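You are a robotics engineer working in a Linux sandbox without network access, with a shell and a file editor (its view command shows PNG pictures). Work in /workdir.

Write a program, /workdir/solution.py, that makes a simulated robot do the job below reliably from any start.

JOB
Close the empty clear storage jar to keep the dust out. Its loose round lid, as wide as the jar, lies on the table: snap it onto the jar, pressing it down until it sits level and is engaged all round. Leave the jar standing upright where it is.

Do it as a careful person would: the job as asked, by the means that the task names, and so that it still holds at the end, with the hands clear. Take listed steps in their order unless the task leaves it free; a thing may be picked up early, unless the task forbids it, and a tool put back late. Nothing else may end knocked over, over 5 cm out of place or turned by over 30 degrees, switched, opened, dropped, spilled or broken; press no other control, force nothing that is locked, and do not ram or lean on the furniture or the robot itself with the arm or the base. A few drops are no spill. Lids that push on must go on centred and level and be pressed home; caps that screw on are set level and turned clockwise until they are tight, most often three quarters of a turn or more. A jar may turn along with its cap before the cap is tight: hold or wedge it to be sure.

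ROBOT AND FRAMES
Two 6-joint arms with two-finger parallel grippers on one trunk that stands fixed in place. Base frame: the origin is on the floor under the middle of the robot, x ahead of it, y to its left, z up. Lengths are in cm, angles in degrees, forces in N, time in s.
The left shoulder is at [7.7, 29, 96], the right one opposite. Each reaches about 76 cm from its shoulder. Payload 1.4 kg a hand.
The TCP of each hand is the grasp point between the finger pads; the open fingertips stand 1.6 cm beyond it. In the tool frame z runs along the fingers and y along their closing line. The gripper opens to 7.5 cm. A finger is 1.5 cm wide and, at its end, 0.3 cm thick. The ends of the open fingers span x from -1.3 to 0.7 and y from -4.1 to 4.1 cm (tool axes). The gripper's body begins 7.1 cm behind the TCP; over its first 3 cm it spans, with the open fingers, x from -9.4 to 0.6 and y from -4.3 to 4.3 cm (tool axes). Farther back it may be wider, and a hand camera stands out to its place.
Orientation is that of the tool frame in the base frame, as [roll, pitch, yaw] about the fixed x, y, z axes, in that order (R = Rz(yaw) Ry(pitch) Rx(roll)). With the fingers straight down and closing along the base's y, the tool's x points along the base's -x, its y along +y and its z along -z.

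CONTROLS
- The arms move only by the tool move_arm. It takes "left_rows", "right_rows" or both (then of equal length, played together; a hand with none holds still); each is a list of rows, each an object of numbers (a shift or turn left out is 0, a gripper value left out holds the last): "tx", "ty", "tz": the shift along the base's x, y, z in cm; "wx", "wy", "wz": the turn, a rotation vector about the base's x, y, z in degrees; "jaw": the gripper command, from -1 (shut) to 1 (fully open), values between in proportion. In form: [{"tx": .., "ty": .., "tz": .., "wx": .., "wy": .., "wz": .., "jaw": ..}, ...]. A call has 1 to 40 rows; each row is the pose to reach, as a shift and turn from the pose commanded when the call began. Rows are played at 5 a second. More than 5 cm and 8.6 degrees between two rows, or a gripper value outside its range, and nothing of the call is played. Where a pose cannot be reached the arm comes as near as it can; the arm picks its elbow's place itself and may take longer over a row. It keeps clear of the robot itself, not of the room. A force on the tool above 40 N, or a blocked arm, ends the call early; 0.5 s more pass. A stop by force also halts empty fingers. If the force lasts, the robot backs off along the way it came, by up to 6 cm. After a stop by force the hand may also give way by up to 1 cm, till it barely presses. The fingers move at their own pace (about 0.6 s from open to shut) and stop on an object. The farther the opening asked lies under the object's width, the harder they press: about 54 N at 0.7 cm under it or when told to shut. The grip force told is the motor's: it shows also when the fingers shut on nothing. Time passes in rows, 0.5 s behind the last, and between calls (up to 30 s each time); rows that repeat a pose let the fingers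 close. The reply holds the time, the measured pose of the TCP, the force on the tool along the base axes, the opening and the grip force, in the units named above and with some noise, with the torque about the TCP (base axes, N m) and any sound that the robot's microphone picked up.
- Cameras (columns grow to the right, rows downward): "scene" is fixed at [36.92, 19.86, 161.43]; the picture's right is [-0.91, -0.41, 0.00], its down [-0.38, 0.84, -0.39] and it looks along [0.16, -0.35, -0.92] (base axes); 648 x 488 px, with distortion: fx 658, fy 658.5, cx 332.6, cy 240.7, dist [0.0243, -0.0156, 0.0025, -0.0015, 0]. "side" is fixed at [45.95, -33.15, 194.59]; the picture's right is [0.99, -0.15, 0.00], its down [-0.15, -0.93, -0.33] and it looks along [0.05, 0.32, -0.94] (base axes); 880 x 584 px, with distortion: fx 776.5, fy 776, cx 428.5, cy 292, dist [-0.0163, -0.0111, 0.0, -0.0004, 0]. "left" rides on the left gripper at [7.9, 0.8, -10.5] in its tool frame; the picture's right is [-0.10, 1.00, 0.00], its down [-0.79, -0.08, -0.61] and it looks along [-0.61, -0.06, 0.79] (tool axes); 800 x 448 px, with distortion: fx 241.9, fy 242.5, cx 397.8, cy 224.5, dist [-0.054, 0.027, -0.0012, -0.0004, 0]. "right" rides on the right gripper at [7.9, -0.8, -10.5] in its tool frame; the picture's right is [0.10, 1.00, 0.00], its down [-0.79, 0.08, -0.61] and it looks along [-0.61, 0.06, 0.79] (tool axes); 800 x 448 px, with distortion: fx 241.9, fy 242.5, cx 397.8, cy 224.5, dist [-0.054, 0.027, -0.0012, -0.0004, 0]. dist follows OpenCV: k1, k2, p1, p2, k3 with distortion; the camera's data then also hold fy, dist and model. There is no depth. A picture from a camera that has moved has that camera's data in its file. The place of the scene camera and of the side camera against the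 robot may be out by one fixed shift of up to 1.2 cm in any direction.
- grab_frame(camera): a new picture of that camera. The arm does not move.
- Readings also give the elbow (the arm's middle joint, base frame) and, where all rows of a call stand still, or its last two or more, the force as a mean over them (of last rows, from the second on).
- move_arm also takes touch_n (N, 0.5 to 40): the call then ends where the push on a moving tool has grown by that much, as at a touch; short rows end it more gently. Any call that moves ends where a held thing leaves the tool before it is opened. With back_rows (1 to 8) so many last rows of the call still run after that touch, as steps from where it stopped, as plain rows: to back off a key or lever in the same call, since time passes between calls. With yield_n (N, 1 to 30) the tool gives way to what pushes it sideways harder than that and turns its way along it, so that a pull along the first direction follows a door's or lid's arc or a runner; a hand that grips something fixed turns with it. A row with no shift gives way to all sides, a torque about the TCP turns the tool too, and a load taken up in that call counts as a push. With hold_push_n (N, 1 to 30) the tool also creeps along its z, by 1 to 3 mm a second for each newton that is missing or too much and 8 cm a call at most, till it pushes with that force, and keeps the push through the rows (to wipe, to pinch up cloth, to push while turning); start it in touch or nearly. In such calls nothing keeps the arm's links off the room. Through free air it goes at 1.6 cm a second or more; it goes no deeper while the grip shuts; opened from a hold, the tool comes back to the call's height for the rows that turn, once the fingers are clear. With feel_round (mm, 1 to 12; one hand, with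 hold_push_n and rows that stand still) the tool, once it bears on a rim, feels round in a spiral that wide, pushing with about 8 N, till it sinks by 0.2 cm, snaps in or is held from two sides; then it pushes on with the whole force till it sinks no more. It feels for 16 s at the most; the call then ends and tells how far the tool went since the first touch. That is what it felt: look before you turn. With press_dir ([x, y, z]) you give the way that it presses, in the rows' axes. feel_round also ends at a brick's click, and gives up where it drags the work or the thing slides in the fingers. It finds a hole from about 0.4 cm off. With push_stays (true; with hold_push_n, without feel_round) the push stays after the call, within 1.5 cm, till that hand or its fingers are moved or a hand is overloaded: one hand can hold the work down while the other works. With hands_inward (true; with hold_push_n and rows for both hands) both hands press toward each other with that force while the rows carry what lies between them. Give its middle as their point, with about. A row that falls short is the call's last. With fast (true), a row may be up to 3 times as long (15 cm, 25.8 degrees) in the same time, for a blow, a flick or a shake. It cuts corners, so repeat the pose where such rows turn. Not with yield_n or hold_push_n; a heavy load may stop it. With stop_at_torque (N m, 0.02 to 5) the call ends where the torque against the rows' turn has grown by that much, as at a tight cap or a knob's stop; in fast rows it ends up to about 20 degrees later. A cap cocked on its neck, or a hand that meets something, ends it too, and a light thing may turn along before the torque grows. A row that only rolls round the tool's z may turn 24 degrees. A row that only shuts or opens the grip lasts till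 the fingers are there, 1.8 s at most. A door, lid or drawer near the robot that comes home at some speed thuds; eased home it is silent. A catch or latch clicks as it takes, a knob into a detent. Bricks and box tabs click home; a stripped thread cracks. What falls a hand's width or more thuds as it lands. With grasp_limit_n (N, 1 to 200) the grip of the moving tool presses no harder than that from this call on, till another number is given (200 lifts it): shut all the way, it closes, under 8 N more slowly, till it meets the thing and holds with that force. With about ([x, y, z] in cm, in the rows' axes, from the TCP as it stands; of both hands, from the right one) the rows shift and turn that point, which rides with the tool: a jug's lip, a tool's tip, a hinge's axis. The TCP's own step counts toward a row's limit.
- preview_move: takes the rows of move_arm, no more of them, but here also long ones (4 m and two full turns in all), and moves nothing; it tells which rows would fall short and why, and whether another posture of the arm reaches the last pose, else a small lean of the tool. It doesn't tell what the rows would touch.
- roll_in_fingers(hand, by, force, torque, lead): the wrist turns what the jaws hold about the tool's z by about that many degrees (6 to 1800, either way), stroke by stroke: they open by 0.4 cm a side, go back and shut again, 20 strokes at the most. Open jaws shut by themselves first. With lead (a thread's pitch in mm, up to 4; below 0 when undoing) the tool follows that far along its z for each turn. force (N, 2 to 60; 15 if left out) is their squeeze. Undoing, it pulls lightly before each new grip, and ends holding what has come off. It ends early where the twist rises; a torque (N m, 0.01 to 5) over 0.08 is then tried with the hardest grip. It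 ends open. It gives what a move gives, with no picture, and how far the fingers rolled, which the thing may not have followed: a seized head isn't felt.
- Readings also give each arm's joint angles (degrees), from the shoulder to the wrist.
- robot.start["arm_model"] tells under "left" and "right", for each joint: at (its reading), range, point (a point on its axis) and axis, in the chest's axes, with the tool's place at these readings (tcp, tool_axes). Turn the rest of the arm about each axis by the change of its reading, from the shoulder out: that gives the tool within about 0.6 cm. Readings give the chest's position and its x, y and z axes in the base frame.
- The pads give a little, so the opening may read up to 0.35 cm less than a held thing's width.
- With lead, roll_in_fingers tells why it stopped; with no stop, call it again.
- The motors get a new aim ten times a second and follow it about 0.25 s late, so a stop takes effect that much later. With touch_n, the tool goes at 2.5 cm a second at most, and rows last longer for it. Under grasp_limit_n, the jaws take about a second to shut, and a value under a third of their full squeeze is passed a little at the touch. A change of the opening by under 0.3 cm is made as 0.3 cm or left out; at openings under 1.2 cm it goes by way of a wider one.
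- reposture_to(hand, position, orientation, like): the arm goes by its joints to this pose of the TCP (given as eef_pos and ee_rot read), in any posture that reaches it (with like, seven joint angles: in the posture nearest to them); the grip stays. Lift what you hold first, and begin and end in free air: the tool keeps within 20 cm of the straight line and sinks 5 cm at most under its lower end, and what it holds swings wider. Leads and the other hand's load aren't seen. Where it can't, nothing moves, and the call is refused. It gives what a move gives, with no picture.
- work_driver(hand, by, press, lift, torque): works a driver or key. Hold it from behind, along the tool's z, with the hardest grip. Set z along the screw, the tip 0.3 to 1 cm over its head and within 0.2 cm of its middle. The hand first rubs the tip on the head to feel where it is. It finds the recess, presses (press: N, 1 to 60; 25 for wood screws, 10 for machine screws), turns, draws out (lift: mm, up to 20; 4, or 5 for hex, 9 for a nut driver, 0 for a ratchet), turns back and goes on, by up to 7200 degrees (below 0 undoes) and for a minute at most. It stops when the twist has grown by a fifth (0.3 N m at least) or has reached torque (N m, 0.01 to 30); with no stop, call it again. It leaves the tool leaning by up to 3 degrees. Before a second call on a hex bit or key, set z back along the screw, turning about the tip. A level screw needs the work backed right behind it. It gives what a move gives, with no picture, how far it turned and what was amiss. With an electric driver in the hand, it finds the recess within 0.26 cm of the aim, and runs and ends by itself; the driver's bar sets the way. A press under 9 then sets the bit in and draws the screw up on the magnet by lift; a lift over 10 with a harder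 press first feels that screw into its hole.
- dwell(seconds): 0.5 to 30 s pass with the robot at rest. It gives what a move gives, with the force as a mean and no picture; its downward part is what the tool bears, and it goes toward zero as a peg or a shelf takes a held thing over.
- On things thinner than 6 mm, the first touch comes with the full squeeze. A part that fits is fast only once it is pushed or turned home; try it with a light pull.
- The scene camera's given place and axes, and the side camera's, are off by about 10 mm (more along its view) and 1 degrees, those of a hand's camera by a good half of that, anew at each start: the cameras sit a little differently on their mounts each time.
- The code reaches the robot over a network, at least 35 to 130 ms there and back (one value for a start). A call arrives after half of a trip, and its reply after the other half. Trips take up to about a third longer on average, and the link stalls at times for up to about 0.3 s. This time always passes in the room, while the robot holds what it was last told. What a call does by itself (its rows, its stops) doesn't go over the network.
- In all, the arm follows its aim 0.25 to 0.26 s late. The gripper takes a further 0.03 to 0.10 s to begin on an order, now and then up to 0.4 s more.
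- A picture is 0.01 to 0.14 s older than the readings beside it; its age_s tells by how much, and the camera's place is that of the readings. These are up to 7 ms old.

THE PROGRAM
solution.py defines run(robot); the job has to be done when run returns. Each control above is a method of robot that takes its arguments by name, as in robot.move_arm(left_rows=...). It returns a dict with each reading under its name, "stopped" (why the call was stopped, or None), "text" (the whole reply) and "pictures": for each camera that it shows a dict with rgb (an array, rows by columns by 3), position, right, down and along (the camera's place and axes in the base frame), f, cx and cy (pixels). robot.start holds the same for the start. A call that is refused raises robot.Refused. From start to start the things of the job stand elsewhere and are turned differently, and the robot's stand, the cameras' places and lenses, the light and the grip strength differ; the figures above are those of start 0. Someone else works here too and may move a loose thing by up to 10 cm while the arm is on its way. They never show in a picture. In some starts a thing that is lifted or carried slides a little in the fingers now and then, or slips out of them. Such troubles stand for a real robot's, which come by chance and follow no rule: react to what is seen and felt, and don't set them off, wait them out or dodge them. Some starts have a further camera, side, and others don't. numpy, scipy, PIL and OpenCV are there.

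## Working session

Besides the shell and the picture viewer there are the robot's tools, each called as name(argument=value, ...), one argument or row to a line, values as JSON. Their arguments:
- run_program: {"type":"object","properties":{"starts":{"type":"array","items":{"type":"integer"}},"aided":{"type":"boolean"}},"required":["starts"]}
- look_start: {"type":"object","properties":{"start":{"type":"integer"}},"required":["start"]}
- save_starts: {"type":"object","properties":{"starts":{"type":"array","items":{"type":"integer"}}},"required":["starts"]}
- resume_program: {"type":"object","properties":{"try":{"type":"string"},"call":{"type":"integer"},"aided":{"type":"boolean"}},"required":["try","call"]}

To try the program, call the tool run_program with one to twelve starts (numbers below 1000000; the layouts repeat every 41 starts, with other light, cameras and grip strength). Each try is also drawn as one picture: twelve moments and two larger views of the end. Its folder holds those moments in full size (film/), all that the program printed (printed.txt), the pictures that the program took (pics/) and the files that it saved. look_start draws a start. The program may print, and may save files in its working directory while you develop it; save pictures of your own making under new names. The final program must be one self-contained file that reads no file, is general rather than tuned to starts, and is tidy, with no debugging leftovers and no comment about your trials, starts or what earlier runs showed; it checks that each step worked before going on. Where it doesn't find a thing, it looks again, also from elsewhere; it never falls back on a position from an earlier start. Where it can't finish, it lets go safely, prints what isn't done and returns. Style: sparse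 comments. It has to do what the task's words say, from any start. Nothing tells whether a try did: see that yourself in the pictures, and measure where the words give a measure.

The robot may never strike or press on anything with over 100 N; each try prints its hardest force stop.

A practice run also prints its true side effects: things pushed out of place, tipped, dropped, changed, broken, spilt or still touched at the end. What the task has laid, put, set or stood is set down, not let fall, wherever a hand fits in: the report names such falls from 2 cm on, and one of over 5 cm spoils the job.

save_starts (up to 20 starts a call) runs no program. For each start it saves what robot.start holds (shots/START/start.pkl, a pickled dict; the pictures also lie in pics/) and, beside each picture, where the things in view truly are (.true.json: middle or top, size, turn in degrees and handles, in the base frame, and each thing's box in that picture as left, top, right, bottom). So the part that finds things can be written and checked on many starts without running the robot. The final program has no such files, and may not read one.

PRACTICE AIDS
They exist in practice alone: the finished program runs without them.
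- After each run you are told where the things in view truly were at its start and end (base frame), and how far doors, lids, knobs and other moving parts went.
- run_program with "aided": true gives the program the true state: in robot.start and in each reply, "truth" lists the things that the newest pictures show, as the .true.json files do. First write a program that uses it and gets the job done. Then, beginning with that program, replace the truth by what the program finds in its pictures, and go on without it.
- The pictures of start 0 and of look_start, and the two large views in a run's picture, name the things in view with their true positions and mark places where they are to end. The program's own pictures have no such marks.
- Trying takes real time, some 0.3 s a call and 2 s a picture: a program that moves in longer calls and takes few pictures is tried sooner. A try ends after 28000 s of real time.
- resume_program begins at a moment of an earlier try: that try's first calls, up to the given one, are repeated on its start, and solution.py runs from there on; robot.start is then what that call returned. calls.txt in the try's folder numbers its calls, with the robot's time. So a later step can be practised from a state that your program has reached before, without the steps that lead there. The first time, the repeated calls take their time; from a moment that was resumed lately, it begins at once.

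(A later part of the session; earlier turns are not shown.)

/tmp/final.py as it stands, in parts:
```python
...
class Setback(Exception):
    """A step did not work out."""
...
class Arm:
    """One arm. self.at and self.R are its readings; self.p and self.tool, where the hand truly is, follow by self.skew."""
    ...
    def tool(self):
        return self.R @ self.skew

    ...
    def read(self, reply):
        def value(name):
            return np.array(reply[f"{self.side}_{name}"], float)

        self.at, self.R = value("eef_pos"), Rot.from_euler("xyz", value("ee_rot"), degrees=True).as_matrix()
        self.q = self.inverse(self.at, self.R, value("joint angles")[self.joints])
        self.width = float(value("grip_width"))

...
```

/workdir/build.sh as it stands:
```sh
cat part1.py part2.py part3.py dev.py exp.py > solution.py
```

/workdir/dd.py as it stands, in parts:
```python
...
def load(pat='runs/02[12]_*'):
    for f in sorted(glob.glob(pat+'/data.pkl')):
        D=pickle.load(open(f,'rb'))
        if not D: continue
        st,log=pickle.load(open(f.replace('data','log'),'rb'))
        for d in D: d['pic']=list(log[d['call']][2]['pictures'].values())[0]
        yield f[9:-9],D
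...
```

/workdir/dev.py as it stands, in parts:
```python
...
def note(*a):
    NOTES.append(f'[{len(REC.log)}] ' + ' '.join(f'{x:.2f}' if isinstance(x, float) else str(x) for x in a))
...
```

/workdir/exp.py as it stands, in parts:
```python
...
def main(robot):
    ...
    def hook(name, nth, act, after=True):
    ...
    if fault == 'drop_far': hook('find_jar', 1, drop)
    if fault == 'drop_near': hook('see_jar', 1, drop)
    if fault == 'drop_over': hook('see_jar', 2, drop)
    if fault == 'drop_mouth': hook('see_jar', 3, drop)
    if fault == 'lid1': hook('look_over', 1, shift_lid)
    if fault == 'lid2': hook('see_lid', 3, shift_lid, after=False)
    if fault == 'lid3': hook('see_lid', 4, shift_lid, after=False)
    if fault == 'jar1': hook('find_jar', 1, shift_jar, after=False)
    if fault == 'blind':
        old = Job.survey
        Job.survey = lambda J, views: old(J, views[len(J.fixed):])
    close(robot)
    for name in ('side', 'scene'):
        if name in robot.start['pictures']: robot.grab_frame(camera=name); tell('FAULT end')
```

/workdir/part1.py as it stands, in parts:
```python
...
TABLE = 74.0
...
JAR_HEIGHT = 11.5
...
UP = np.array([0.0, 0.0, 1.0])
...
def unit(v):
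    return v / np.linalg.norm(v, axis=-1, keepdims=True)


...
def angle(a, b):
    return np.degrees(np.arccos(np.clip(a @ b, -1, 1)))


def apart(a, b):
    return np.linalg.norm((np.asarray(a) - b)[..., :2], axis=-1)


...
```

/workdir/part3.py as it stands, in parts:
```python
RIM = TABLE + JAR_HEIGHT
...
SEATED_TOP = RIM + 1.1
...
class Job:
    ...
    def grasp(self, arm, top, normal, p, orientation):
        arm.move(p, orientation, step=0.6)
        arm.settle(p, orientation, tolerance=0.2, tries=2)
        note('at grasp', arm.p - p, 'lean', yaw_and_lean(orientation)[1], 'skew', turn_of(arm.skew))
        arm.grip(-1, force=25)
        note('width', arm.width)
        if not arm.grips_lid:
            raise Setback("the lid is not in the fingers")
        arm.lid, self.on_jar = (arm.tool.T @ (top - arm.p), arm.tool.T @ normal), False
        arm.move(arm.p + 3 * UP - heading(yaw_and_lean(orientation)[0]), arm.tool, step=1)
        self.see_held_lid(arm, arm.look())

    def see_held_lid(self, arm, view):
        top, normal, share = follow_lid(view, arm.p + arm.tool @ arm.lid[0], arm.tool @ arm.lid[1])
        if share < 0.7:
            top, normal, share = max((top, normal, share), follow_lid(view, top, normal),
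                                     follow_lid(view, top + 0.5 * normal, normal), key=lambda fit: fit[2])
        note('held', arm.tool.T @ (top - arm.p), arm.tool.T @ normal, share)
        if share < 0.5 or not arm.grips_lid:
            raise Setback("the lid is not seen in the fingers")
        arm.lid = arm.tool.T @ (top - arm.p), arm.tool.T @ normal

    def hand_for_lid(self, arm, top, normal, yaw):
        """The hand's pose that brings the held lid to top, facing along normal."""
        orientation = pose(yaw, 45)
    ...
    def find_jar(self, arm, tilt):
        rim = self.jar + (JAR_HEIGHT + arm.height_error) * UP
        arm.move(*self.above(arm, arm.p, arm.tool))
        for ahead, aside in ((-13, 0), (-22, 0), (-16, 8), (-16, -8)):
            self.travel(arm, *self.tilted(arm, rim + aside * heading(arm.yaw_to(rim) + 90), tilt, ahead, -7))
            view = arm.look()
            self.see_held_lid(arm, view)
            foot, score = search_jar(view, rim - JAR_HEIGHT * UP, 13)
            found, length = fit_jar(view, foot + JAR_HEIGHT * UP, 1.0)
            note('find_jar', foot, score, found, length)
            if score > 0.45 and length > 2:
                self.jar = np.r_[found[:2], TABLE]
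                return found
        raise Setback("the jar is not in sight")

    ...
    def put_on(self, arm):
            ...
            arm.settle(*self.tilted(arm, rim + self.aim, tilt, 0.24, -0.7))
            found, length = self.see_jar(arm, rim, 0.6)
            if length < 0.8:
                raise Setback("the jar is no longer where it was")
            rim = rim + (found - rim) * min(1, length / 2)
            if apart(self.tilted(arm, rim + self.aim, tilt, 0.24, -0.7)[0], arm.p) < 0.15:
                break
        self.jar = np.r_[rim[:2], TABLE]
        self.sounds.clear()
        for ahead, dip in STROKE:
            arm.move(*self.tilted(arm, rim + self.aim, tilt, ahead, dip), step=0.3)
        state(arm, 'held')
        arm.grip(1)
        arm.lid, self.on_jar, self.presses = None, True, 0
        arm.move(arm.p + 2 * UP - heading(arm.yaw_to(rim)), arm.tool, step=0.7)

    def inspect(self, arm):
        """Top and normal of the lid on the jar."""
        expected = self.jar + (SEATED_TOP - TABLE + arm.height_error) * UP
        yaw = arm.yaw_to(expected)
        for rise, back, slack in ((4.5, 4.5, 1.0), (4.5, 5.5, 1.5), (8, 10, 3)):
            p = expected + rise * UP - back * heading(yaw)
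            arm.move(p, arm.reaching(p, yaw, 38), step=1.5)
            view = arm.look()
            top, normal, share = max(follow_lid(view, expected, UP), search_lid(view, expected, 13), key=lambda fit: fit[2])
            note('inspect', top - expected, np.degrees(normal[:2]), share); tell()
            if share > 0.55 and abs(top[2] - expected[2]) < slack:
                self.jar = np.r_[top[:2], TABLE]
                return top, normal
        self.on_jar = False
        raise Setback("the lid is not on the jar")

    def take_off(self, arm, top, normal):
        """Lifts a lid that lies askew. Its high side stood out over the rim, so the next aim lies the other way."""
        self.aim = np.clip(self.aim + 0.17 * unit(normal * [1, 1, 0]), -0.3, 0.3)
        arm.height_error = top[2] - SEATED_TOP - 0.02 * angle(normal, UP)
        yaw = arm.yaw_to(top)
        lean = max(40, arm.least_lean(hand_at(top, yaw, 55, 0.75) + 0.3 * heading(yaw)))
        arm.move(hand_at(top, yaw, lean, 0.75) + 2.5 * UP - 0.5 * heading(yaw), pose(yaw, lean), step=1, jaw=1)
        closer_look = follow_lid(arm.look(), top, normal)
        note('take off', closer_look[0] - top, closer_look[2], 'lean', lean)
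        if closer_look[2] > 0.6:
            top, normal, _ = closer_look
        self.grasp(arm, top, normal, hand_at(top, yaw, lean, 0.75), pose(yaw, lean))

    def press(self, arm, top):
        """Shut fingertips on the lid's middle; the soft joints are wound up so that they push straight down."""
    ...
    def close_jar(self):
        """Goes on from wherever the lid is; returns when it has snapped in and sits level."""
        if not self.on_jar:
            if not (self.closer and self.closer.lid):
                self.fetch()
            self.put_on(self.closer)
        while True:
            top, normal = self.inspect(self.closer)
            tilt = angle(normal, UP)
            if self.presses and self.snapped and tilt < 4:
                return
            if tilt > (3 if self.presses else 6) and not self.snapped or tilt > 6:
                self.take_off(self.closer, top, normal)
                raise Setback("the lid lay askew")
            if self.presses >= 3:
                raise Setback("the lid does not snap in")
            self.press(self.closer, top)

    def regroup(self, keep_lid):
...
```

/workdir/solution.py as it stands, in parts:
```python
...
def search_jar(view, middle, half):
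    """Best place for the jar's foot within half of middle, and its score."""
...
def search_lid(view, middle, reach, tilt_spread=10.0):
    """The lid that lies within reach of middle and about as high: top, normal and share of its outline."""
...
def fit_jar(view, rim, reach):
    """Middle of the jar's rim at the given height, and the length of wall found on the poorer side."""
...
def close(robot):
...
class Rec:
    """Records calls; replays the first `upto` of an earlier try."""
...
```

run_program(
  starts=[3001,3002,3003,3004,3005,3006,3007,3008,3009,3010,3011,3012],
  aided=true,
)

```text
start 3001: the program ran to its end; ended at 166 s after 75 calls; force stops 0; side effects: none; picture: runs/031_start3001/film.png
truly, at the start (base frame, cm): glass storage jar middle [62.3, 13.2, 79.7], turned -27.0 degrees; lid middle [64.0, -10.0, 74.9], turned -90.0 degrees
truly, at the end (base frame, cm): glass storage jar middle [62.3, 13.2, 79.7], turned -27.0 degrees; lid middle [62.3, 13.2, 85.7], turned -65.0 degrees
Setback: dropped.
The lid is snapped on and sits level.
[0] FAULT drop_mouth
[53] FAULT drop at [61.25 13.07 89.07]
[74]    T FAULT end lid-rim [0.   0.   0.25] tilt 0 jar [62.3, 13.2, 79.7] 0
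[75]    T FAULT end lid-rim [0.   0.   0.25] tilt 0 jar [62.3, 13.2, 79.7] 0

start 3002: the program ran to its end; ended at 221 s after 97 calls; force stops 0; side effects: none; picture: runs/031_start3002/film.png
truly, at the start (base frame, cm): glass storage jar middle [69.3, 13.7, 79.7], turned -53.0 degrees
truly, at the end (base frame, cm): glass storage jar middle [69.3, 13.7, 79.7], turned -53.0 degrees; lid middle [69.3, 13.7, 85.7], turned -61.0 degrees
truly, parts that move: volume shaft turns from 0 (shut) to 300 (open) degrees: 0 at the start, 0 to 0 on the way, 0 at the end
Setback: dropped.
The lid is snapped on and sits level.
[0] FAULT drop_low
[17] FAULT drop at [ 62.1  -15.03  78.32]
[97]    T FAULT end lid-rim [0.   0.   0.25] tilt 0 jar [69.3, 13.7, 79.7] 0

start 3003: the program ran to its end; ended at 113 s after 48 calls; force stops 0; side effects: none; picture: runs/031_start3003/film.png
truly, at the start (base frame, cm): glass storage jar middle [52.9, 19.6, 79.7], turned -76.0 degrees; lid middle [59.0, -10.0, 74.9], turned -90.0 degrees
truly, at the end (base frame, cm): glass storage jar middle [52.9, 19.6, 79.7], turned -76.0 degrees; lid middle [52.9, 19.6, 85.7], turned -69.0 degrees
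truly, parts that move: temperature dial turns from 0 (shut) to 270 (open) degrees: 0 at the start, 0 to 0 on the way, 0 at the end
Setback: dropped.
The lid is snapped on and sits level.
[0] FAULT drop_over
[26] FAULT drop at [52.69 19.63 89.82]
[47]    T FAULT end lid-rim [0.   0.   0.25] tilt 0 jar [52.9, 19.6, 79.7] 0
[48]    T FAULT end lid-rim [0.   0.   0.25] tilt 0 jar [52.9, 19.6, 79.7] 0

start 3004: the program ran to its end; ended at 640 s after 220 calls; force stops 0; side effects: jar/cap on the floor; picture: runs/031_start3004/film.png
truly, at the start (base frame, cm): glass storage jar middle [75.6, 17.6, 79.7], turned 180.0 degrees; lid middle [64.0, -10.0, 74.9], turned -90.0 degrees
truly, at the end (base frame, cm): glass storage jar middle [75.6, 17.6, 79.7], turned 180.0 degrees
truly, parts that move: temperature dial turns from 0 (shut) to 270 (open) degrees: 0 at the start, 0 to 0 on the way, 0 at the end; volume shaft turns from 0 (shut) to 300 (open) degrees: 0 at the start, 0 to 0 on the way, 0 at the end; soldering station switch turns from 0 (shut) to 24 (open) degrees: -0 at the start, -0 to -0 on the way, -0 at the end
Setback: dropped.
Setback: the lid is not on the jar.
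Setback: the lid is not seen lying flat where it was.
Setback: the lid is not seen lying flat where it was.
Setback: the lid is not seen lying flat where it was.
Setback: the lid is not found.
Setback: the lid is not seen lying flat where it was.
Setback: the lid is not seen lying flat where it was.
Setback: the lid is not seen lying flat where it was.
Not done: the jar is not closed, as the lid is not seen lying flat where it was.
[0] FAULT drop_near
[45] FAULT drop at [72.18 19.22 92.09]

start 3005: the program ran to its end; ended at 219 s after 88 calls; force stops 0; side effects: none; picture: runs/031_start3005/film.png
truly, at the start (base frame, cm): glass storage jar middle [73.8, 20.4, 79.7], turned 86.0 degrees
truly, at the end (base frame, cm): glass storage jar middle [73.8, 20.4, 79.7], turned 85.0 degrees; lid middle [73.9, 20.4, 85.8], turned -64.0 degrees
truly, parts that move: temperature dial turns from 0 (shut) to 270 (open) degrees: 0 at the start, 0 to 0 on the way, 0 at the end; soldering station switch turns from 0 (shut) to 24 (open) degrees: -0 at the start, -0 to -0 on the way, -0 at the end; volume shaft turns from 0 (shut) to 300 (open) degrees: 0 at the start, 0 to 0 on the way, 0 at the end
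Setback: the lid is not seen lying flat where it was.
The lid is snapped on and sits level.
[0] FAULT lid3
[88]    T FAULT end lid-rim [0.1  0.   0.35] tilt 0 jar [73.8, 20.4, 79.7] 0

start 3006: the program ran to its end; ended at 209 s after 85 calls; force stops 0; side effects: none; picture: runs/031_start3006/film.png
truly, at the start (base frame, cm): glass storage jar middle [69.0, 19.5, 79.7], turned -162.0 degrees; lid middle [69.0, -10.0, 74.9], turned -90.0 degrees
truly, at the end (base frame, cm): glass storage jar middle [69.1, 19.5, 79.7], turned -162.0 degrees; lid middle [69.1, 19.5, 85.8], turned -64.0 degrees
truly, parts that move: temperature dial turns from 0 (shut) to 270 (open) degrees: 0 at the start, 0 to 0 on the way, 0 at the end; volume shaft turns from 0 (shut) to 300 (open) degrees: 0 at the start, 0 to 0 on the way, 0 at the end
Setback: the lid is not seen lying flat where it was.
The lid is snapped on and sits level.
[0] FAULT lid2
[84]    T FAULT end lid-rim [0.   0.   0.35] tilt 0 jar [69.1, 19.5, 79.7] 0
[85]    T FAULT end lid-rim [0.   0.   0.35] tilt 0 jar [69.1, 19.5, 79.7] 0

start 3007: the program ran to its end; ended at 208 s after 86 calls; force stops 0; side effects: none; picture: runs/031_start3007/film.png
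truly, at the start (base frame, cm): glass storage jar middle [71.3, 21.2, 79.7], turned 147.0 degrees; lid middle [64.0, -10.0, 74.9], turned -90.0 degrees
truly, at the end (base frame, cm): glass storage jar middle [71.3, 21.2, 79.7], turned 147.0 degrees
truly, parts that move: temperature dial turns from 0 (shut) to 270 (open) degrees: 0 at the start, 0 to 0 on the way, 0 at the end; volume shaft turns from 0 (shut) to 300 (open) degrees: 0 at the start, 0 to 0 on the way, 0 at the end
The lid is snapped on and sits level.
[0] FAULT blind

start 3008: the program ran to its end; ended at 252 s after 129 calls; force stops 0; side effects: none; picture: runs/031_start3008/film.png
truly, at the start (base frame, cm): glass storage jar middle [66.6, -5.0, 79.7], turned -180.0 degrees; lid middle [69.0, -15.0, 74.9], turned -90.0 degrees
truly, at the end (base frame, cm): glass storage jar middle [66.7, -5.0, 79.7], turned 180.0 degrees; lid middle [63.7, -6.3, 86.4], turned -98.0 degrees
truly, parts that move: temperature dial turns from 0 (shut) to 270 (open) degrees: 0 at the start, 0 to 0 on the way, 0 at the end
Setback: dropped.
Setback: the lid does not snap in.
Setback: the lid does not snap in.
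Setback: the lid does not snap in.
Setback: the lid does not snap in.
Setback: the lid does not snap in.
Setback: the lid does not snap in.
Setback: the lid does not snap in.
Setback: the lid does not snap in.
Not done: the jar is not closed, as the lid does not snap in.
[0] FAULT drop_near
[24] FAULT drop at [64.08 -6.32 91.44]
[128]    T FAULT end lid-rim [-3.   -1.3   0.95] tilt 0 jar [66.7, -5.0, 79.7] 0
[129]    T FAULT end lid-rim [-3.   -1.3   0.95] tilt 0 jar [66.7, -5.0, 79.7] 0

start 3009: the program ran to its end; ended at 173 s after 77 calls; force stops 0; side effects: none; picture: runs/031_start3009/film.png
truly, at the start (base frame, cm): glass storage jar middle [72.0, 10.0, 79.7], turned -3.0 degrees; lid middle [59.0, -5.0, 74.9], turned -90.0 degrees
truly, at the end (base frame, cm): glass storage jar middle [72.0, 10.0, 79.7], turned -3.0 degrees
truly, parts that move: temperature dial turns from 0 (shut) to 270 (open) degrees: 0 at the start, 0 to 0 on the way, 0 at the end; meter range dial turns from 0 (shut) to 180 (open) degrees: 0 at the start, 0 to 0 on the way, 0 at the end
Setback: dropped.
The lid is snapped on and sits level.
[0] FAULT drop_high
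[20] FAULT drop at [56.35 -3.58 90.55]

start 3010: the program ran to its end; ended at 183 s after 85 calls; force stops 0; side effects: none; picture: runs/031_start3010/film.png
truly, at the start (base frame, cm): glass storage jar middle [69.1, -5.3, 79.7], turned 104.0 degrees; lid middle [69.0, -15.0, 74.9], turned -90.0 degrees
truly, at the end (base frame, cm): glass storage jar middle [69.1, -5.3, 79.7], turned 104.0 degrees
truly, parts that move: temperature dial turns from 0 (shut) to 270 (open) degrees: 0 at the start, 0 to 0 on the way, 0 at the end
Setback: dropped.
The lid is snapped on and sits level.
[0] FAULT drop_high
[21] FAULT drop at [ 65.89 -16.55  90.45]

start 3011: the program ran to its end; ended at 193 s after 80 calls; force stops 0; side effects: none; picture: runs/031_start3011/film.png
truly, at the start (base frame, cm): glass storage jar middle [64.3, 28.9, 79.7], turned 128.0 degrees; lid middle [64.0, -5.0, 74.9], turned -90.0 degrees
truly, at the end (base frame, cm): glass storage jar middle [64.5, 28.9, 79.7], turned 128.0 degrees; lid middle [64.5, 28.9, 85.7], turned -56.0 degrees
truly, parts that move: temperature dial turns from 0 (shut) to 270 (open) degrees: 0 at the start, 0 to 0 on the way, 0 at the end; volume shaft turns from 0 (shut) to 300 (open) degrees: 0 at the start, 0 to 0 on the way, 0 at the end
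The lid is snapped on and sits level.
[0] FAULT lid1
[79]    T FAULT end lid-rim [0.   0.   0.25] tilt 0 jar [64.5, 28.9, 79.7] 0
[80]    T FAULT end lid-rim [0.   0.   0.25] tilt 0 jar [64.5, 28.9, 79.7] 0

start 3012: the program ran to its end; ended at 125 s after 51 calls; force stops 0; side effects: none; picture: runs/031_start3012/film.png
truly, at the start (base frame, cm): glass storage jar middle [68.3, 15.5, 79.7], turned -67.0 degrees; lid middle [64.0, -5.0, 74.9], turned -90.0 degrees
truly, at the end (base frame, cm): glass storage jar middle [68.3, 15.5, 79.7], turned -67.0 degrees; lid middle [68.3, 15.5, 85.8], turned -73.0 degrees
truly, parts that move: temperature dial turns from 0 (shut) to 270 (open) degrees: 0 at the start, 0 to 0 on the way, 0 at the end; meter range dial turns from 0 (shut) to 180 (open) degrees: 0 at the start, 0 to 0 on the way, 0 at the end
The lid is snapped on and sits level.
[0] FAULT jar1
[50]    T FAULT end lid-rim [0.   0.   0.35] tilt 0 jar [68.3, 15.5, 79.7] 0
[51]    T FAULT end lid-rim [0.   0.   0.35] tilt 0 jar [68.3, 15.5, 79.7] 0
```

View /workdir/runs/031_start3004/film.png

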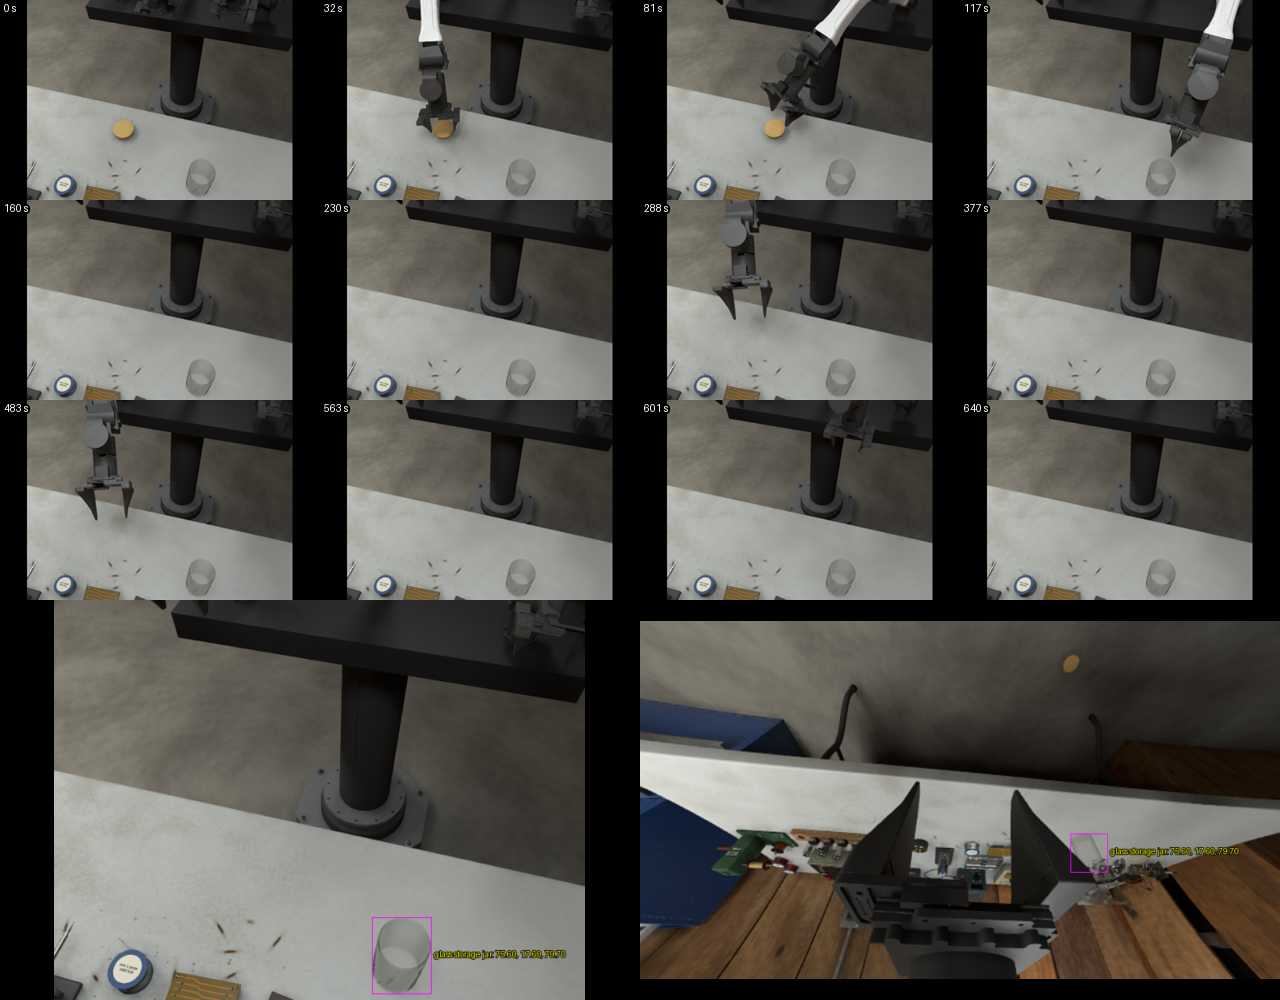

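```bash
cd /workdir && grep -A32 "FAULT drop at" runs/031_start3004/notes.txt | cut -c1-140; echo; grep -A22 "FAULT drop at" runs/031_start3008/notes.txt | cut -c1-140
```

```text
[45] FAULT drop at [72.18 19.22 92.09]
[47] HEARD thud
[48] SETBACK dropped
[56] inspect [ 0.3  -0.07 -0.04] [1.52 2.51] 0.29
[58] inspect [-0.49  0.57  0.7 ] [ 0.6  -6.88] 0.36
[60] inspect [ 0.67 -0.29 -0.61] [ 0.17 -1.01] 0.18
[60] SETBACK the lid is not on the jar
[70]    lid [66.    5.   75.78] 0.00
[70]    jar [74.5 17.5 74. ] 0.80
[70]    lid [66.    5.   75.78] 0.00
[70]    jar [75.3 19.  74. ] 0.78
[70] survey None [74.9  18.25 74.  ]
[72]    lid [66.    5.   75.78] 0.00
[72]    jar [74.6 17.5 74. ] 0.81
[72]    lid [66.    5.   75.78] 0.00
[72]    jar [75.3 19.  74. ] 0.77
[72] survey None [74.95 18.25 74.  ]
[76]    lid [66.    5.   75.78] 0.00
[76]    jar [74.6 17.5 74. ] 0.81
[76]    lid [66.    5.   75.78] 0.00
[76]    jar [75.3 19.  74. ] 0.77
[76]    lid [66.    5.   75.78] 0.00
[76]    jar [74.2 18.4 74. ] 0.52
[76] survey None [74.7 18.3 74. ]
[80]    lid [66.    5.   75.78] 0.00
[80]    jar [74.6 17.5 74. ] 0.81
[80]    lid [66.    5.   75.78] 0.00
[80]    jar [75.3 19.  74. ] 0.77
[80]    lid [66.    5.   75.78] 0.00
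[80]    jar [74.2 18.4 74. ] 0.52
[80]    lid [99.39 -7.83 66.69] 0.62
[80]    jar [74.4 19.1 74. ] 0.77
[80] survey [84.79 -3.25 75.78] [74.62 18.5  74.  ]

[24] FAULT drop at [64.08 -6.32 91.44]
[27]    T  lid-rim [-3.1  -1.4   0.95] tilt 0 jar [66.6, -5.0, 79.7] 0
[27] SETBACK dropped
[36] inspect [-3.22 -1.52  0.6 ] [-0.33  0.49] 0.90
[36]    T  lid-rim [-3.1  -1.4   0.95] tilt 0 jar [66.6, -5.0, 79.7] 0
[39] press [-0.12  0.06  0.56] 14
[43] inspect [0.05 0.08 0.48] [-0.34  0.52] 0.92
[43]    T  lid-rim [-3.1  -1.4   0.95] tilt 0 jar [66.6, -5.0, 79.7] 0
[46] press [-0.13 -0.03  0.62] 17
[50] inspect [0.06 0.13 0.48] [-0.26  0.45] 0.92
[50]    T  lid-rim [-3.1  -1.3   0.95] tilt 0 jar [66.7, -5.0, 79.7] 0
[53] press [-0.07 -0.06  0.52] 20
[57] inspect [-0.   -0.    0.52] [-0.2   0.56] 0.92
[57]    T  lid-rim [-3.   -1.3   0.95] tilt 0 jar [66.7, -5.0, 79.7] 0
[57] SETBACK the lid does not snap in
[65] inspect [ 0.06 -0.03  0.57] [-0.28  0.45] 0.88
[65]    T  lid-rim [-3.   -1.3   0.95] tilt 0 jar [66.7, -5.0, 79.7] 0
[65] SETBACK the lid does not snap in
[74] inspect [0.02 0.04 0.5 ] [-0.33  0.5 ] 0.94
[74]    T  lid-rim [-3.   -1.3   0.95] tilt 0 jar [66.7, -5.0, 79.7] 0
[74] SETBACK the lid does not snap in
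[83] inspect [-0.09 -0.04  0.5 ] [-0.08  0.54] 0.91
[83]    T  lid-rim [-3.   -1.3   0.95] tilt 0 jar [66.7, -5.0, 79.7] 0
```

```bash
cd /workdir && cat > e19.py <<'EOF'
# replays runs; at each inspect look measures the jar against the lid
import sys,pickle,types,glob,numpy as np
import solution as S
old=S.follow_lid
def spy(view,top,normal):
    r=old(view,top,normal)
    f=sys._getframe(1)
    if f.f_code.co_name=='inspect':
        t=max(r,S.search_lid(view,top,13),key=lambda x:x[2])[0]
        foot,score=S.search_jar(view,t-(S.SEATED_TOP-S.TABLE)*S.UP,5)
        rim,length=S.fit_jar(view,t-1.1*S.UP,1.0)
        rim2,length2=S.fit_jar(view,foot+S.JAR_HEIGHT*S.UP,1.0)
        out.append(f'search {np.round((foot-t)[:2],1)} {score:.2f} fit {np.round((rim-t)[:2],1)} {length:.1f} both {np.round((rim2-t)[:2],1)} {length2:.1f}')
    return r
S.follow_lid=spy
import io,contextlib
for d in sorted(sum((glob.glob(f'runs/{p}*') for p in sys.argv[1:]),[])):
    run=d[5:];st,log=pickle.load(open(f'{d}/log.pkl','rb'));out=[]
    S.REC=S.Rec(types.SimpleNamespace(),run,len(log))
    try:
        with contextlib.redirect_stdout(io.StringIO()): S.close(S.REC)
    except Exception as e: pass
    print(run,out[:1],flush=True)
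EOF
(python3 e19.py 029 > a.txt &  python3 e19.py 030 > b.txt; wait); cat a.txt b.txt
```

```text
029_start1001 ['search [0.3 0.2] 0.50 fit [-0.1 -0.1] 9.5 both [-0.1 -0.1] 9.3']
029_start1002 ['search [0.2 0.2] 0.61 fit [-0.2  0.1] 10.0 both [-0.2  0. ] 9.8']
029_start1003 ['search [0.4 0.1] 0.61 fit [-0.2  0.1] 10.0 both [-0.2  0.1] 9.7']
029_start1004 ['search [0.3 0.1] 0.66 fit [-0.1  0.1] 10.0 both [-0.1  0.1] 9.7']
029_start1005 ['search [-0.2  0. ] 0.64 fit [0.1 0. ] 7.8 both [0.1 0. ] 7.9']
029_start1006 ['search [-0.2 -0.2] 0.63 fit [-0.2 -0.1] 9.5 both [-0.2 -0.1] 9.5']
029_start1007 ['search [ 0.7 -0.2] 0.52 fit [ 0.1 -0. ] 7.7 both [ 0.1 -0. ] 7.6']
029_start1008 ['search [-0.2 -0.1] 0.58 fit [-0.1  0. ] 9.5 both [-0.1  0. ] 9.7']
029_start1009 ['search [0.4 0.1] 0.62 fit [-0.1  0.1] 10.0 both [-0.1  0.1] 10.0']
029_start1010 []
029_start1011 []
029_start1012 ['search [ 0.1 -0.2] 0.59 fit [-0.2  0. ] 10.0 both [-0.1  0. ] 9.9']
030_start2001 ['search [ 1.  -0.5] 0.33 fit [ 0.1 -0. ] 6.0 both [ 0.1 -0. ] 6.1']
030_start2002 ['search [0.3 0.2] 0.61 fit [-0.2  0.1] 9.9 both [-0.2  0.1] 9.7']
030_start2003 ['search [-0.2  0. ] 0.62 fit [-0.2  0.1] 10.0 both [-0.2  0.1] 10.0']
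030_start2004 ['search [0.2 0.2] 0.60 fit [-0.2  0.1] 9.7 both [-0.2  0.1] 9.5']
030_start2005 ['search [ 0.4 -0.3] 0.60 fit [-0.1  0.1] 10.0 both [-0.1  0. ] 9.8']
030_start2006 ['search [0.3 0. ] 0.51 fit [-0.1  0.1] 8.5 both [-0.1  0.1] 8.6']
030_start2007 []
030_start2009 ['search [-0.1 -0.1] 0.60 fit [-0.1  0.1] 9.8 both [-0.1  0.1] 9.9']
030_start2010 []
030_start2011 ['search [0.4 0.1] 0.65 fit [ 0. -0.] 8.2 both [-0. -0.] 8.5']
030_start2012 ['search [-0.3  0. ] 0.66 fit [-0.3  0.1] 10.0 both [-0.3  0.1] 10.0']
030_start2013 ['search [0.4 0.1] 0.62 fit [-0.1  0.1] 10.0 both [-0.1  0.1] 9.9']
```

```bash
cd /workdir && cp part3.py part3_v4.py && python3 - <<'EOF'
s=open('part3.py').read()
def rep(a,b):
    global s
    assert s.count(a)==1,(s.count(a),a)
    s=s.replace(a,b)
rep('''            if share > 0.55 and abs(top[2] - expected[2]) < slack:
                self.jar = np.r_[top[:2], TABLE]
                return top, normal
''','''            if share > 0.55 and abs(top[2] - expected[2]) < slack:
                rim, length = fit_jar(view, top - (SEATED_TOP - RIM) * UP, 1.0)
                if length < 3:
                    foot = search_jar(view, top - (SEATED_TOP - TABLE) * UP, 5)[0]
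                    rim, length = fit_jar(view, foot + JAR_HEIGHT * UP, 1.0)
                note('centring', rim - top, length)
                self.jar = np.r_[(top if length < 3 else rim)[:2], TABLE]
                return top, normal
''')
rep('''        """Top and normal of the lid on the jar."""''','''        """Top and normal of the lid on the jar; the jar's place is taken from the same picture."""''')
rep('''        """Lifts a lid that lies askew. Its high side stood out over the rim, so the next aim lies the other way."""
        self.aim = np.clip(self.aim + 0.17 * unit(normal * [1, 1, 0]), -0.3, 0.3)
        arm.height_error = top[2] - SEATED_TOP - 0.02 * angle(normal, UP)
''','''        """Lifts the lid off again. Where it was askew, its high side lay on the rim, so the next aim lies the other way."""
        if angle(normal, UP) > 3 and apart(top, self.jar) < 1:
            self.aim = np.clip(self.aim + 0.17 * unit(normal * [1, 1, 0]), -0.3, 0.3)
            arm.height_error = top[2] - SEATED_TOP - 0.02 * angle(normal, UP)
''')
rep('''        self.sounds.clear()
        for ahead''','''        for ahead''')
rep('''arm.lid, self.on_jar, self.presses = None, True, 0''','''arm.lid, self.on_jar = None, True''')
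rep('''        arm.lid, self.on_jar = (arm.tool.T @ (top - arm.p), arm.tool.T @ normal), False
''','''        arm.lid = arm.tool.T @ (top - arm.p), arm.tool.T @ normal
        self.on_jar, self.presses = False, 0
        self.sounds.clear()
''')
rep('''            tilt = angle(normal, UP)
            if self.presses and self.snapped and tilt < 4:
                return
            if tilt > (3 if self.presses else 6) and not self.snapped or tilt > 6:
                self.take_off(self.closer, top, normal)
                raise Setback("the lid lay askew")
            if self.presses >= 3:
                raise Setback("the lid does not snap in")
            self.press(self.closer, top)
''','''            tilt, centred = angle(normal, UP), apart(top, self.jar) < 1
            if self.presses and self.snapped and centred and tilt < 4:
                return
            askew = tilt > (3 if self.presses and not self.snapped else 6) or not centred
            if askew or self.presses >= 3:
                self.take_off(self.closer, top, normal)
                raise Setback("the lid lay askew" if askew else "the lid did not snap in")
            self.press(self.closer, top)
''')
open('part3.py','w').write(s)
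EOF
python3 - <<'EOF'
s=open('/workdir/exp_fault.py').read()
s=s.replace("    if fault == 'blind':","""    if fault.startswith('aim'):
        old_init = Job.__init__
        def init(J, robot): old_init(J, robot); J.aim = np.array([float(v) for v in fault.split(',')[1:]])
        Job.__init__ = init
        hook('inspect', 1, lambda J, *a: setattr(J, 'aim', np.zeros(3)))
    if fault == 'deaf':
        old_l = Arm.listen; n = [0]
        def listen(arm, reply):
            if 'snap' in str(reply.get('heard')) and not n[0]: n[0] = 1; return
            old_l(arm, reply)
        Arm.listen = listen
    if fault == 'blind':""")
open('/workdir/exp_fault.py','w').write(s)
EOF
cp exp_fault.py exp.py; sh build.sh; rm -f /tmp/fault_*; echo drop_near drop_near aim,0.7,0,0 aim,-0.7,0,0 aim,0,0.7,0 aim,0,-0.7,0 aim,0,0,1 aim,0,0,-0.8 aim,0,1.5,0.5 aim,-1.5,0,0.5 deaf deaf > faults.txt
```

```text
(no output)
```

run_program(
  starts=[3008,3013,3014,3015,3016,3017,3018,3019,3020,3021,3022,3024],
  aided=true,
)

```text
start 3008: the program ran to its end; ended at 435 s after 176 calls; force stops 0; side effects: jar/cap on the floor; picture: runs/032_start3008/film.png
truly, at the start (base frame, cm): glass storage jar middle [66.6, -5.0, 79.7], turned -180.0 degrees; lid middle [69.0, -15.0, 74.9], turned -90.0 degrees
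truly, at the end (base frame, cm): glass storage jar middle [66.6, -5.0, 79.7], turned -180.0 degrees
truly, parts that move: temperature dial turns from 0 (shut) to 270 (open) degrees: 0 at the start, 0 to 0 on the way, 0 at the end
Setback: dropped.
Setback: the lid is not on the jar.
Setback: the lid is not found.
Setback: the lid is not found.
Setback: the lid is not found.
Setback: the lid is not found.
Setback: the lid is not found.
Setback: the lid is not found.
Setback: the lid is not found.
Not done: the jar is not closed, as the lid is not found.
[0] FAULT drop_near
[24] FAULT drop at [63.72 -6.35 91.18]

start 3013: the program ran to its end; ended at 298 s after 140 calls; force stops 0; side effects: none; picture: runs/032_start3013/film.png
truly, at the start (base frame, cm): glass storage jar middle [66.8, 10.9, 79.7], turned -18.0 degrees; lid middle [69.0, -10.0, 74.9], turned -90.0 degrees
truly, at the end (base frame, cm): glass storage jar middle [66.9, 13.9, 79.7], turned -21.0 degrees; lid middle [66.9, 13.9, 85.8], turned -77.0 degrees
truly, parts that move: temperature dial turns from 0 (shut) to 270 (open) degrees: 0 at the start, 0 to 0 on the way, 0 at the end; volume shaft turns from 0 (shut) to 300 (open) degrees: 0 at the start, 0 to 0 on the way, 0 at the end
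Setback: the lid is not in the fingers.
Setback: the lid is not in the fingers.
Setback: the lid lay askew.
The lid is snapped on and sits level.
[0] FAULT aim,-1.5,0,0.5
[139]    T FAULT end lid-rim [0.   0.   0.35] tilt 0 jar [66.9, 13.9, 79.7] 0
[140]    T FAULT end lid-rim [0.   0.   0.35] tilt 0 jar [66.9, 13.9, 79.7] 0

start 3014: the program ran to its end; ended at 572 s after 241 calls; force stops 0; side effects: jar broken; picture: runs/032_start3014/film.png
truly, at the start (base frame, cm): glass storage jar middle [60.6, 15.8, 79.7], turned -34.0 degrees; lid middle [59.0, -15.0, 74.9], turned -90.0 degrees
truly, at the end (base frame, cm): glass storage jar middle [823.3, -757.5, -5995.0], turned -9.0 degrees; lid middle [55.4, -10.8, 74.9], turned -84.0 degrees
truly, parts that move: temperature dial turns from 0 (shut) to 270 (open) degrees: 0 at the start, 0 to 0 on the way, 0 at the end; volume shaft turns from 0 (shut) to 300 (open) degrees: 0 at the start, 0 to 0 on the way, 0 at the end
Setback: the lid did not snap in.
Setback: the jar is not in sight.
Setback: the jar is not in sight.
Setback: the jar is not found.
Setback: the jar is not found.
Setback: the jar is not found.
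Setback: the jar is not found.
Setback: the jar is not found.
Setback: the jar is not found.
Not done: the jar is not closed, as the jar is not found.
[0] FAULT deaf
[240]    T FAULT end lid-rim [-767.9   746.7  6064.15] tilt 0 jar [823.3, -757.5, -5995.0] 30
[241]    T FAULT end lid-rim [-767.9   746.7  6064.15] tilt 0 jar [823.3, -757.5, -5995.0] 30

start 3015: the program ran to its end; ended at 173 s after 84 calls; force stops 0; side effects: none; picture: runs/032_start3015/film.png
truly, at the start (base frame, cm): glass storage jar middle [60.1, -0.3, 79.7], turned -143.0 degrees; lid middle [64.0, -10.0, 74.9], turned -90.0 degrees
truly, at the end (base frame, cm): glass storage jar middle [60.0, -0.1, 79.7], turned -142.0 degrees; lid middle [60.0, -0.1, 85.7], turned -110.0 degrees
truly, parts that move: temperature dial turns from 0 (shut) to 270 (open) degrees: 0 at the start, 0 to 0 on the way, 0 at the end
Setback: the lid lay askew.
The lid is snapped on and sits level.
[0] FAULT aim,0.7,0,0
[83]    T FAULT end lid-rim [0.   0.   0.25] tilt 0 jar [60.0, -0.1, 79.7] 0
[84]    T FAULT end lid-rim [0.   0.   0.25] tilt 0 jar [60.0, -0.1, 79.7] 0

start 3016: the program ran to its end; ended at 528 s after 211 calls; force stops 0; side effects: none; picture: runs/032_start3016/film.png
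truly, at the start (base frame, cm): glass storage jar middle [73.1, 3.9, 79.7], turned -106.0 degrees; lid middle [64.0, -15.0, 74.9], turned -90.0 degrees
truly, at the end (base frame, cm): glass storage jar middle [73.2, 3.9, 79.7], turned -110.0 degrees
truly, parts that move: temperature dial turns from 0 (shut) to 270 (open) degrees: 0 at the start, 0 to 0 on the way, 0 at the end; meter range dial turns from 0 (shut) to 180 (open) degrees: 0 at the start, 0 to 0 on the way, 0 at the end
Setback: the lid is not in the fingers.
Setback: the lid is not on the jar.
Setback: the lid is not found.
Setback: the lid is not found.
Setback: the lid is not found.
Setback: the lid is not found.
Setback: the lid is not found.
Setback: the lid is not found.
Setback: the lid is not found.
Not done: the jar is not closed, as the lid is not found.
[0] FAULT aim,0,-0.7,0

start 3017: the program ran to its end; ended at 170 s after 77 calls; force stops 0; side effects: none; picture: runs/032_start3017/film.png
truly, at the start (base frame, cm): glass storage jar middle [66.0, -5.3, 79.7], turned -109.0 degrees; lid middle [59.0, -15.0, 74.9], turned -90.0 degrees
truly, at the end (base frame, cm): glass storage jar middle [66.1, -5.2, 79.7], turned -109.0 degrees
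truly, parts that move: soldering station switch turns from 0 (shut) to 24 (open) degrees: -0 at the start, -0 to -0 on the way, -0 at the end; temperature dial turns from 0 (shut) to 270 (open) degrees: 0 at the start, 0 to 0 on the way, 0 at the end; meter range dial turns from 0 (shut) to 180 (open) degrees: 0 at the start, 0 to 0 on the way, 0 at the end
Setback: the lid lay askew.
The lid is snapped on and sits level.
[0] FAULT aim,0,1.5,0.5

start 3018: the program ran to its end; ended at 409 s after 189 calls; force stops 0; side effects: none; picture: runs/032_start3018/film.png
truly, at the start (base frame, cm): glass storage jar middle [73.1, 20.4, 79.7], turned 0.0 degrees; lid middle [69.0, -10.0, 74.9], turned -90.0 degrees
truly, at the end (base frame, cm): glass storage jar middle [73.6, 20.1, 79.7], turned 3.0 degrees
truly, parts that move: temperature dial turns from 0 (shut) to 270 (open) degrees: 0 at the start, 0 to 0 on the way, 0 at the end; volume shaft turns from 0 (shut) to 300 (open) degrees: 0 at the start, 0 to 0 on the way, 0 at the end
Setback: the lid is not in the fingers.
Setback: the lid lay askew.
Setback: the lid is not seen in the fingers.
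Setback: the lid lay askew.
The lid is snapped on and sits level.
[0] FAULT aim,-0.7,0,0

start 3019: the program ran to its end; ended at 509 s after 197 calls; force stops 0; side effects: jar/cap on the floor; picture: runs/032_start3019/film.png
truly, at the start (base frame, cm): glass storage jar middle [68.6, 7.6, 79.7], turned 154.0 degrees
truly, at the end (base frame, cm): glass storage jar middle [68.6, 7.6, 79.7], turned 154.0 degrees
truly, parts that move: temperature dial turns from 0 (shut) to 270 (open) degrees: 0 at the start, 0 to 0 on the way, 0 at the end
Setback: dropped.
Setback: the lid is not on the jar.
Setback: the lid is not found.
Setback: the lid is not found.
Setback: the lid is not found.
Setback: the lid is not found.
Setback: the lid is not found.
Setback: the lid is not found.
Setback: the lid is not found.
Not done: the jar is not closed, as the lid is not found.
[0] FAULT drop_near
[46] FAULT drop at [66.15  9.01 91.05]

start 3020: the program ran to its end; ended at 235 s after 106 calls; force stops 0; side effects: none; picture: runs/032_start3020/film.png
truly, at the start (base frame, cm): glass storage jar middle [69.1, 16.0, 79.7], turned 111.0 degrees
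truly, at the end (base frame, cm): glass storage jar middle [69.1, 15.8, 79.7], turned 113.0 degrees; lid middle [69.1, 15.8, 85.7], turned -52.0 degrees
truly, parts that move: temperature dial turns from 0 (shut) to 270 (open) degrees: 0 at the start, 0 to 0 on the way, 0 at the end; volume shaft turns from 0 (shut) to 300 (open) degrees: 0 at the start, 0 to 0 on the way, 0 at the end
Setback: the lid lay askew.
The lid is snapped on and sits level.
[0] FAULT aim,0,0.7,0
[105]    T FAULT end lid-rim [0.   0.   0.25] tilt 0 jar [69.1, 15.8, 79.7] 0
[106]    T FAULT end lid-rim [0.   0.   0.25] tilt 0 jar [69.1, 15.8, 79.7] 0

start 3021: the program ran to its end; ended at 217 s after 103 calls; force stops 0; side effects: none; picture: runs/032_start3021/film.png
truly, at the start (base frame, cm): glass storage jar middle [69.3, 24.6, 79.7], turned 83.0 degrees; lid middle [69.0, -10.0, 74.9], turned -90.0 degrees
truly, at the end (base frame, cm): glass storage jar middle [69.5, 24.6, 79.7], turned 83.0 degrees; lid middle [69.5, 24.6, 85.8], turned -63.0 degrees
truly, parts that move: temperature dial turns from 0 (shut) to 270 (open) degrees: 0 at the start, 0 to 0 on the way, 0 at the end; volume shaft turns from 0 (shut) to 300 (open) degrees: 0 at the start, 0 to 0 on the way, 0 at the end
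Setback: the lid lay askew.
The lid is snapped on and sits level.
[0] FAULT aim,0,0,-0.8
[102]    T FAULT end lid-rim [0.   0.   0.35] tilt 0 jar [69.5, 24.6, 79.7] 0
[103]    T FAULT end lid-rim [0.   0.   0.35] tilt 0 jar [69.5, 24.6, 79.7] 0

start 3022: the program ran to its end; ended at 596 s after 246 calls; force stops 0; side effects: jar broken; picture: runs/032_start3022/film.png
truly, at the start (base frame, cm): glass storage jar middle [60.4, 16.0, 79.7], turned 111.0 degrees; lid middle [64.0, -10.0, 74.9], turned -90.0 degrees
truly, at the end (base frame, cm): glass storage jar middle [824.3, -750.2, -6001.3], turned -22.0 degrees
truly, parts that move: volume shaft turns from 0 (shut) to 300 (open) degrees: 0 at the start, 0 to 0 on the way, 0 at the end
Setback: the lid did not snap in.
Setback: the jar is not in sight.
Setback: the jar is not in sight.
Setback: the jar is not found.
Setback: the jar is not found.
Setback: the jar is not found.
Setback: the jar is not found.
Setback: the jar is not found.
Setback: the jar is not found.
Not done: the jar is not closed, as the jar is not found.
[0] FAULT deaf

start 3024: the program ran to its end; ended at 112 s after 49 calls; force stops 0; side effects: none; picture: runs/032_start3024/film.png
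truly, at the start (base frame, cm): glass storage jar middle [73.1, -3.5, 79.7], turned 75.0 degrees; lid middle [69.0, -15.0, 74.9], turned -90.0 degrees
truly, at the end (base frame, cm): glass storage jar middle [73.1, -3.5, 79.7], turned 75.0 degrees
truly, parts that move: temperature dial turns from 0 (shut) to 270 (open) degrees: 0 at the start, 0 to 0 on the way, 0 at the end; meter range dial turns from 0 (shut) to 180 (open) degrees: 0 at the start, 0 to 0 on the way, 0 at the end
The lid is snapped on and sits level.
[0] FAULT aim,0,0,1
```

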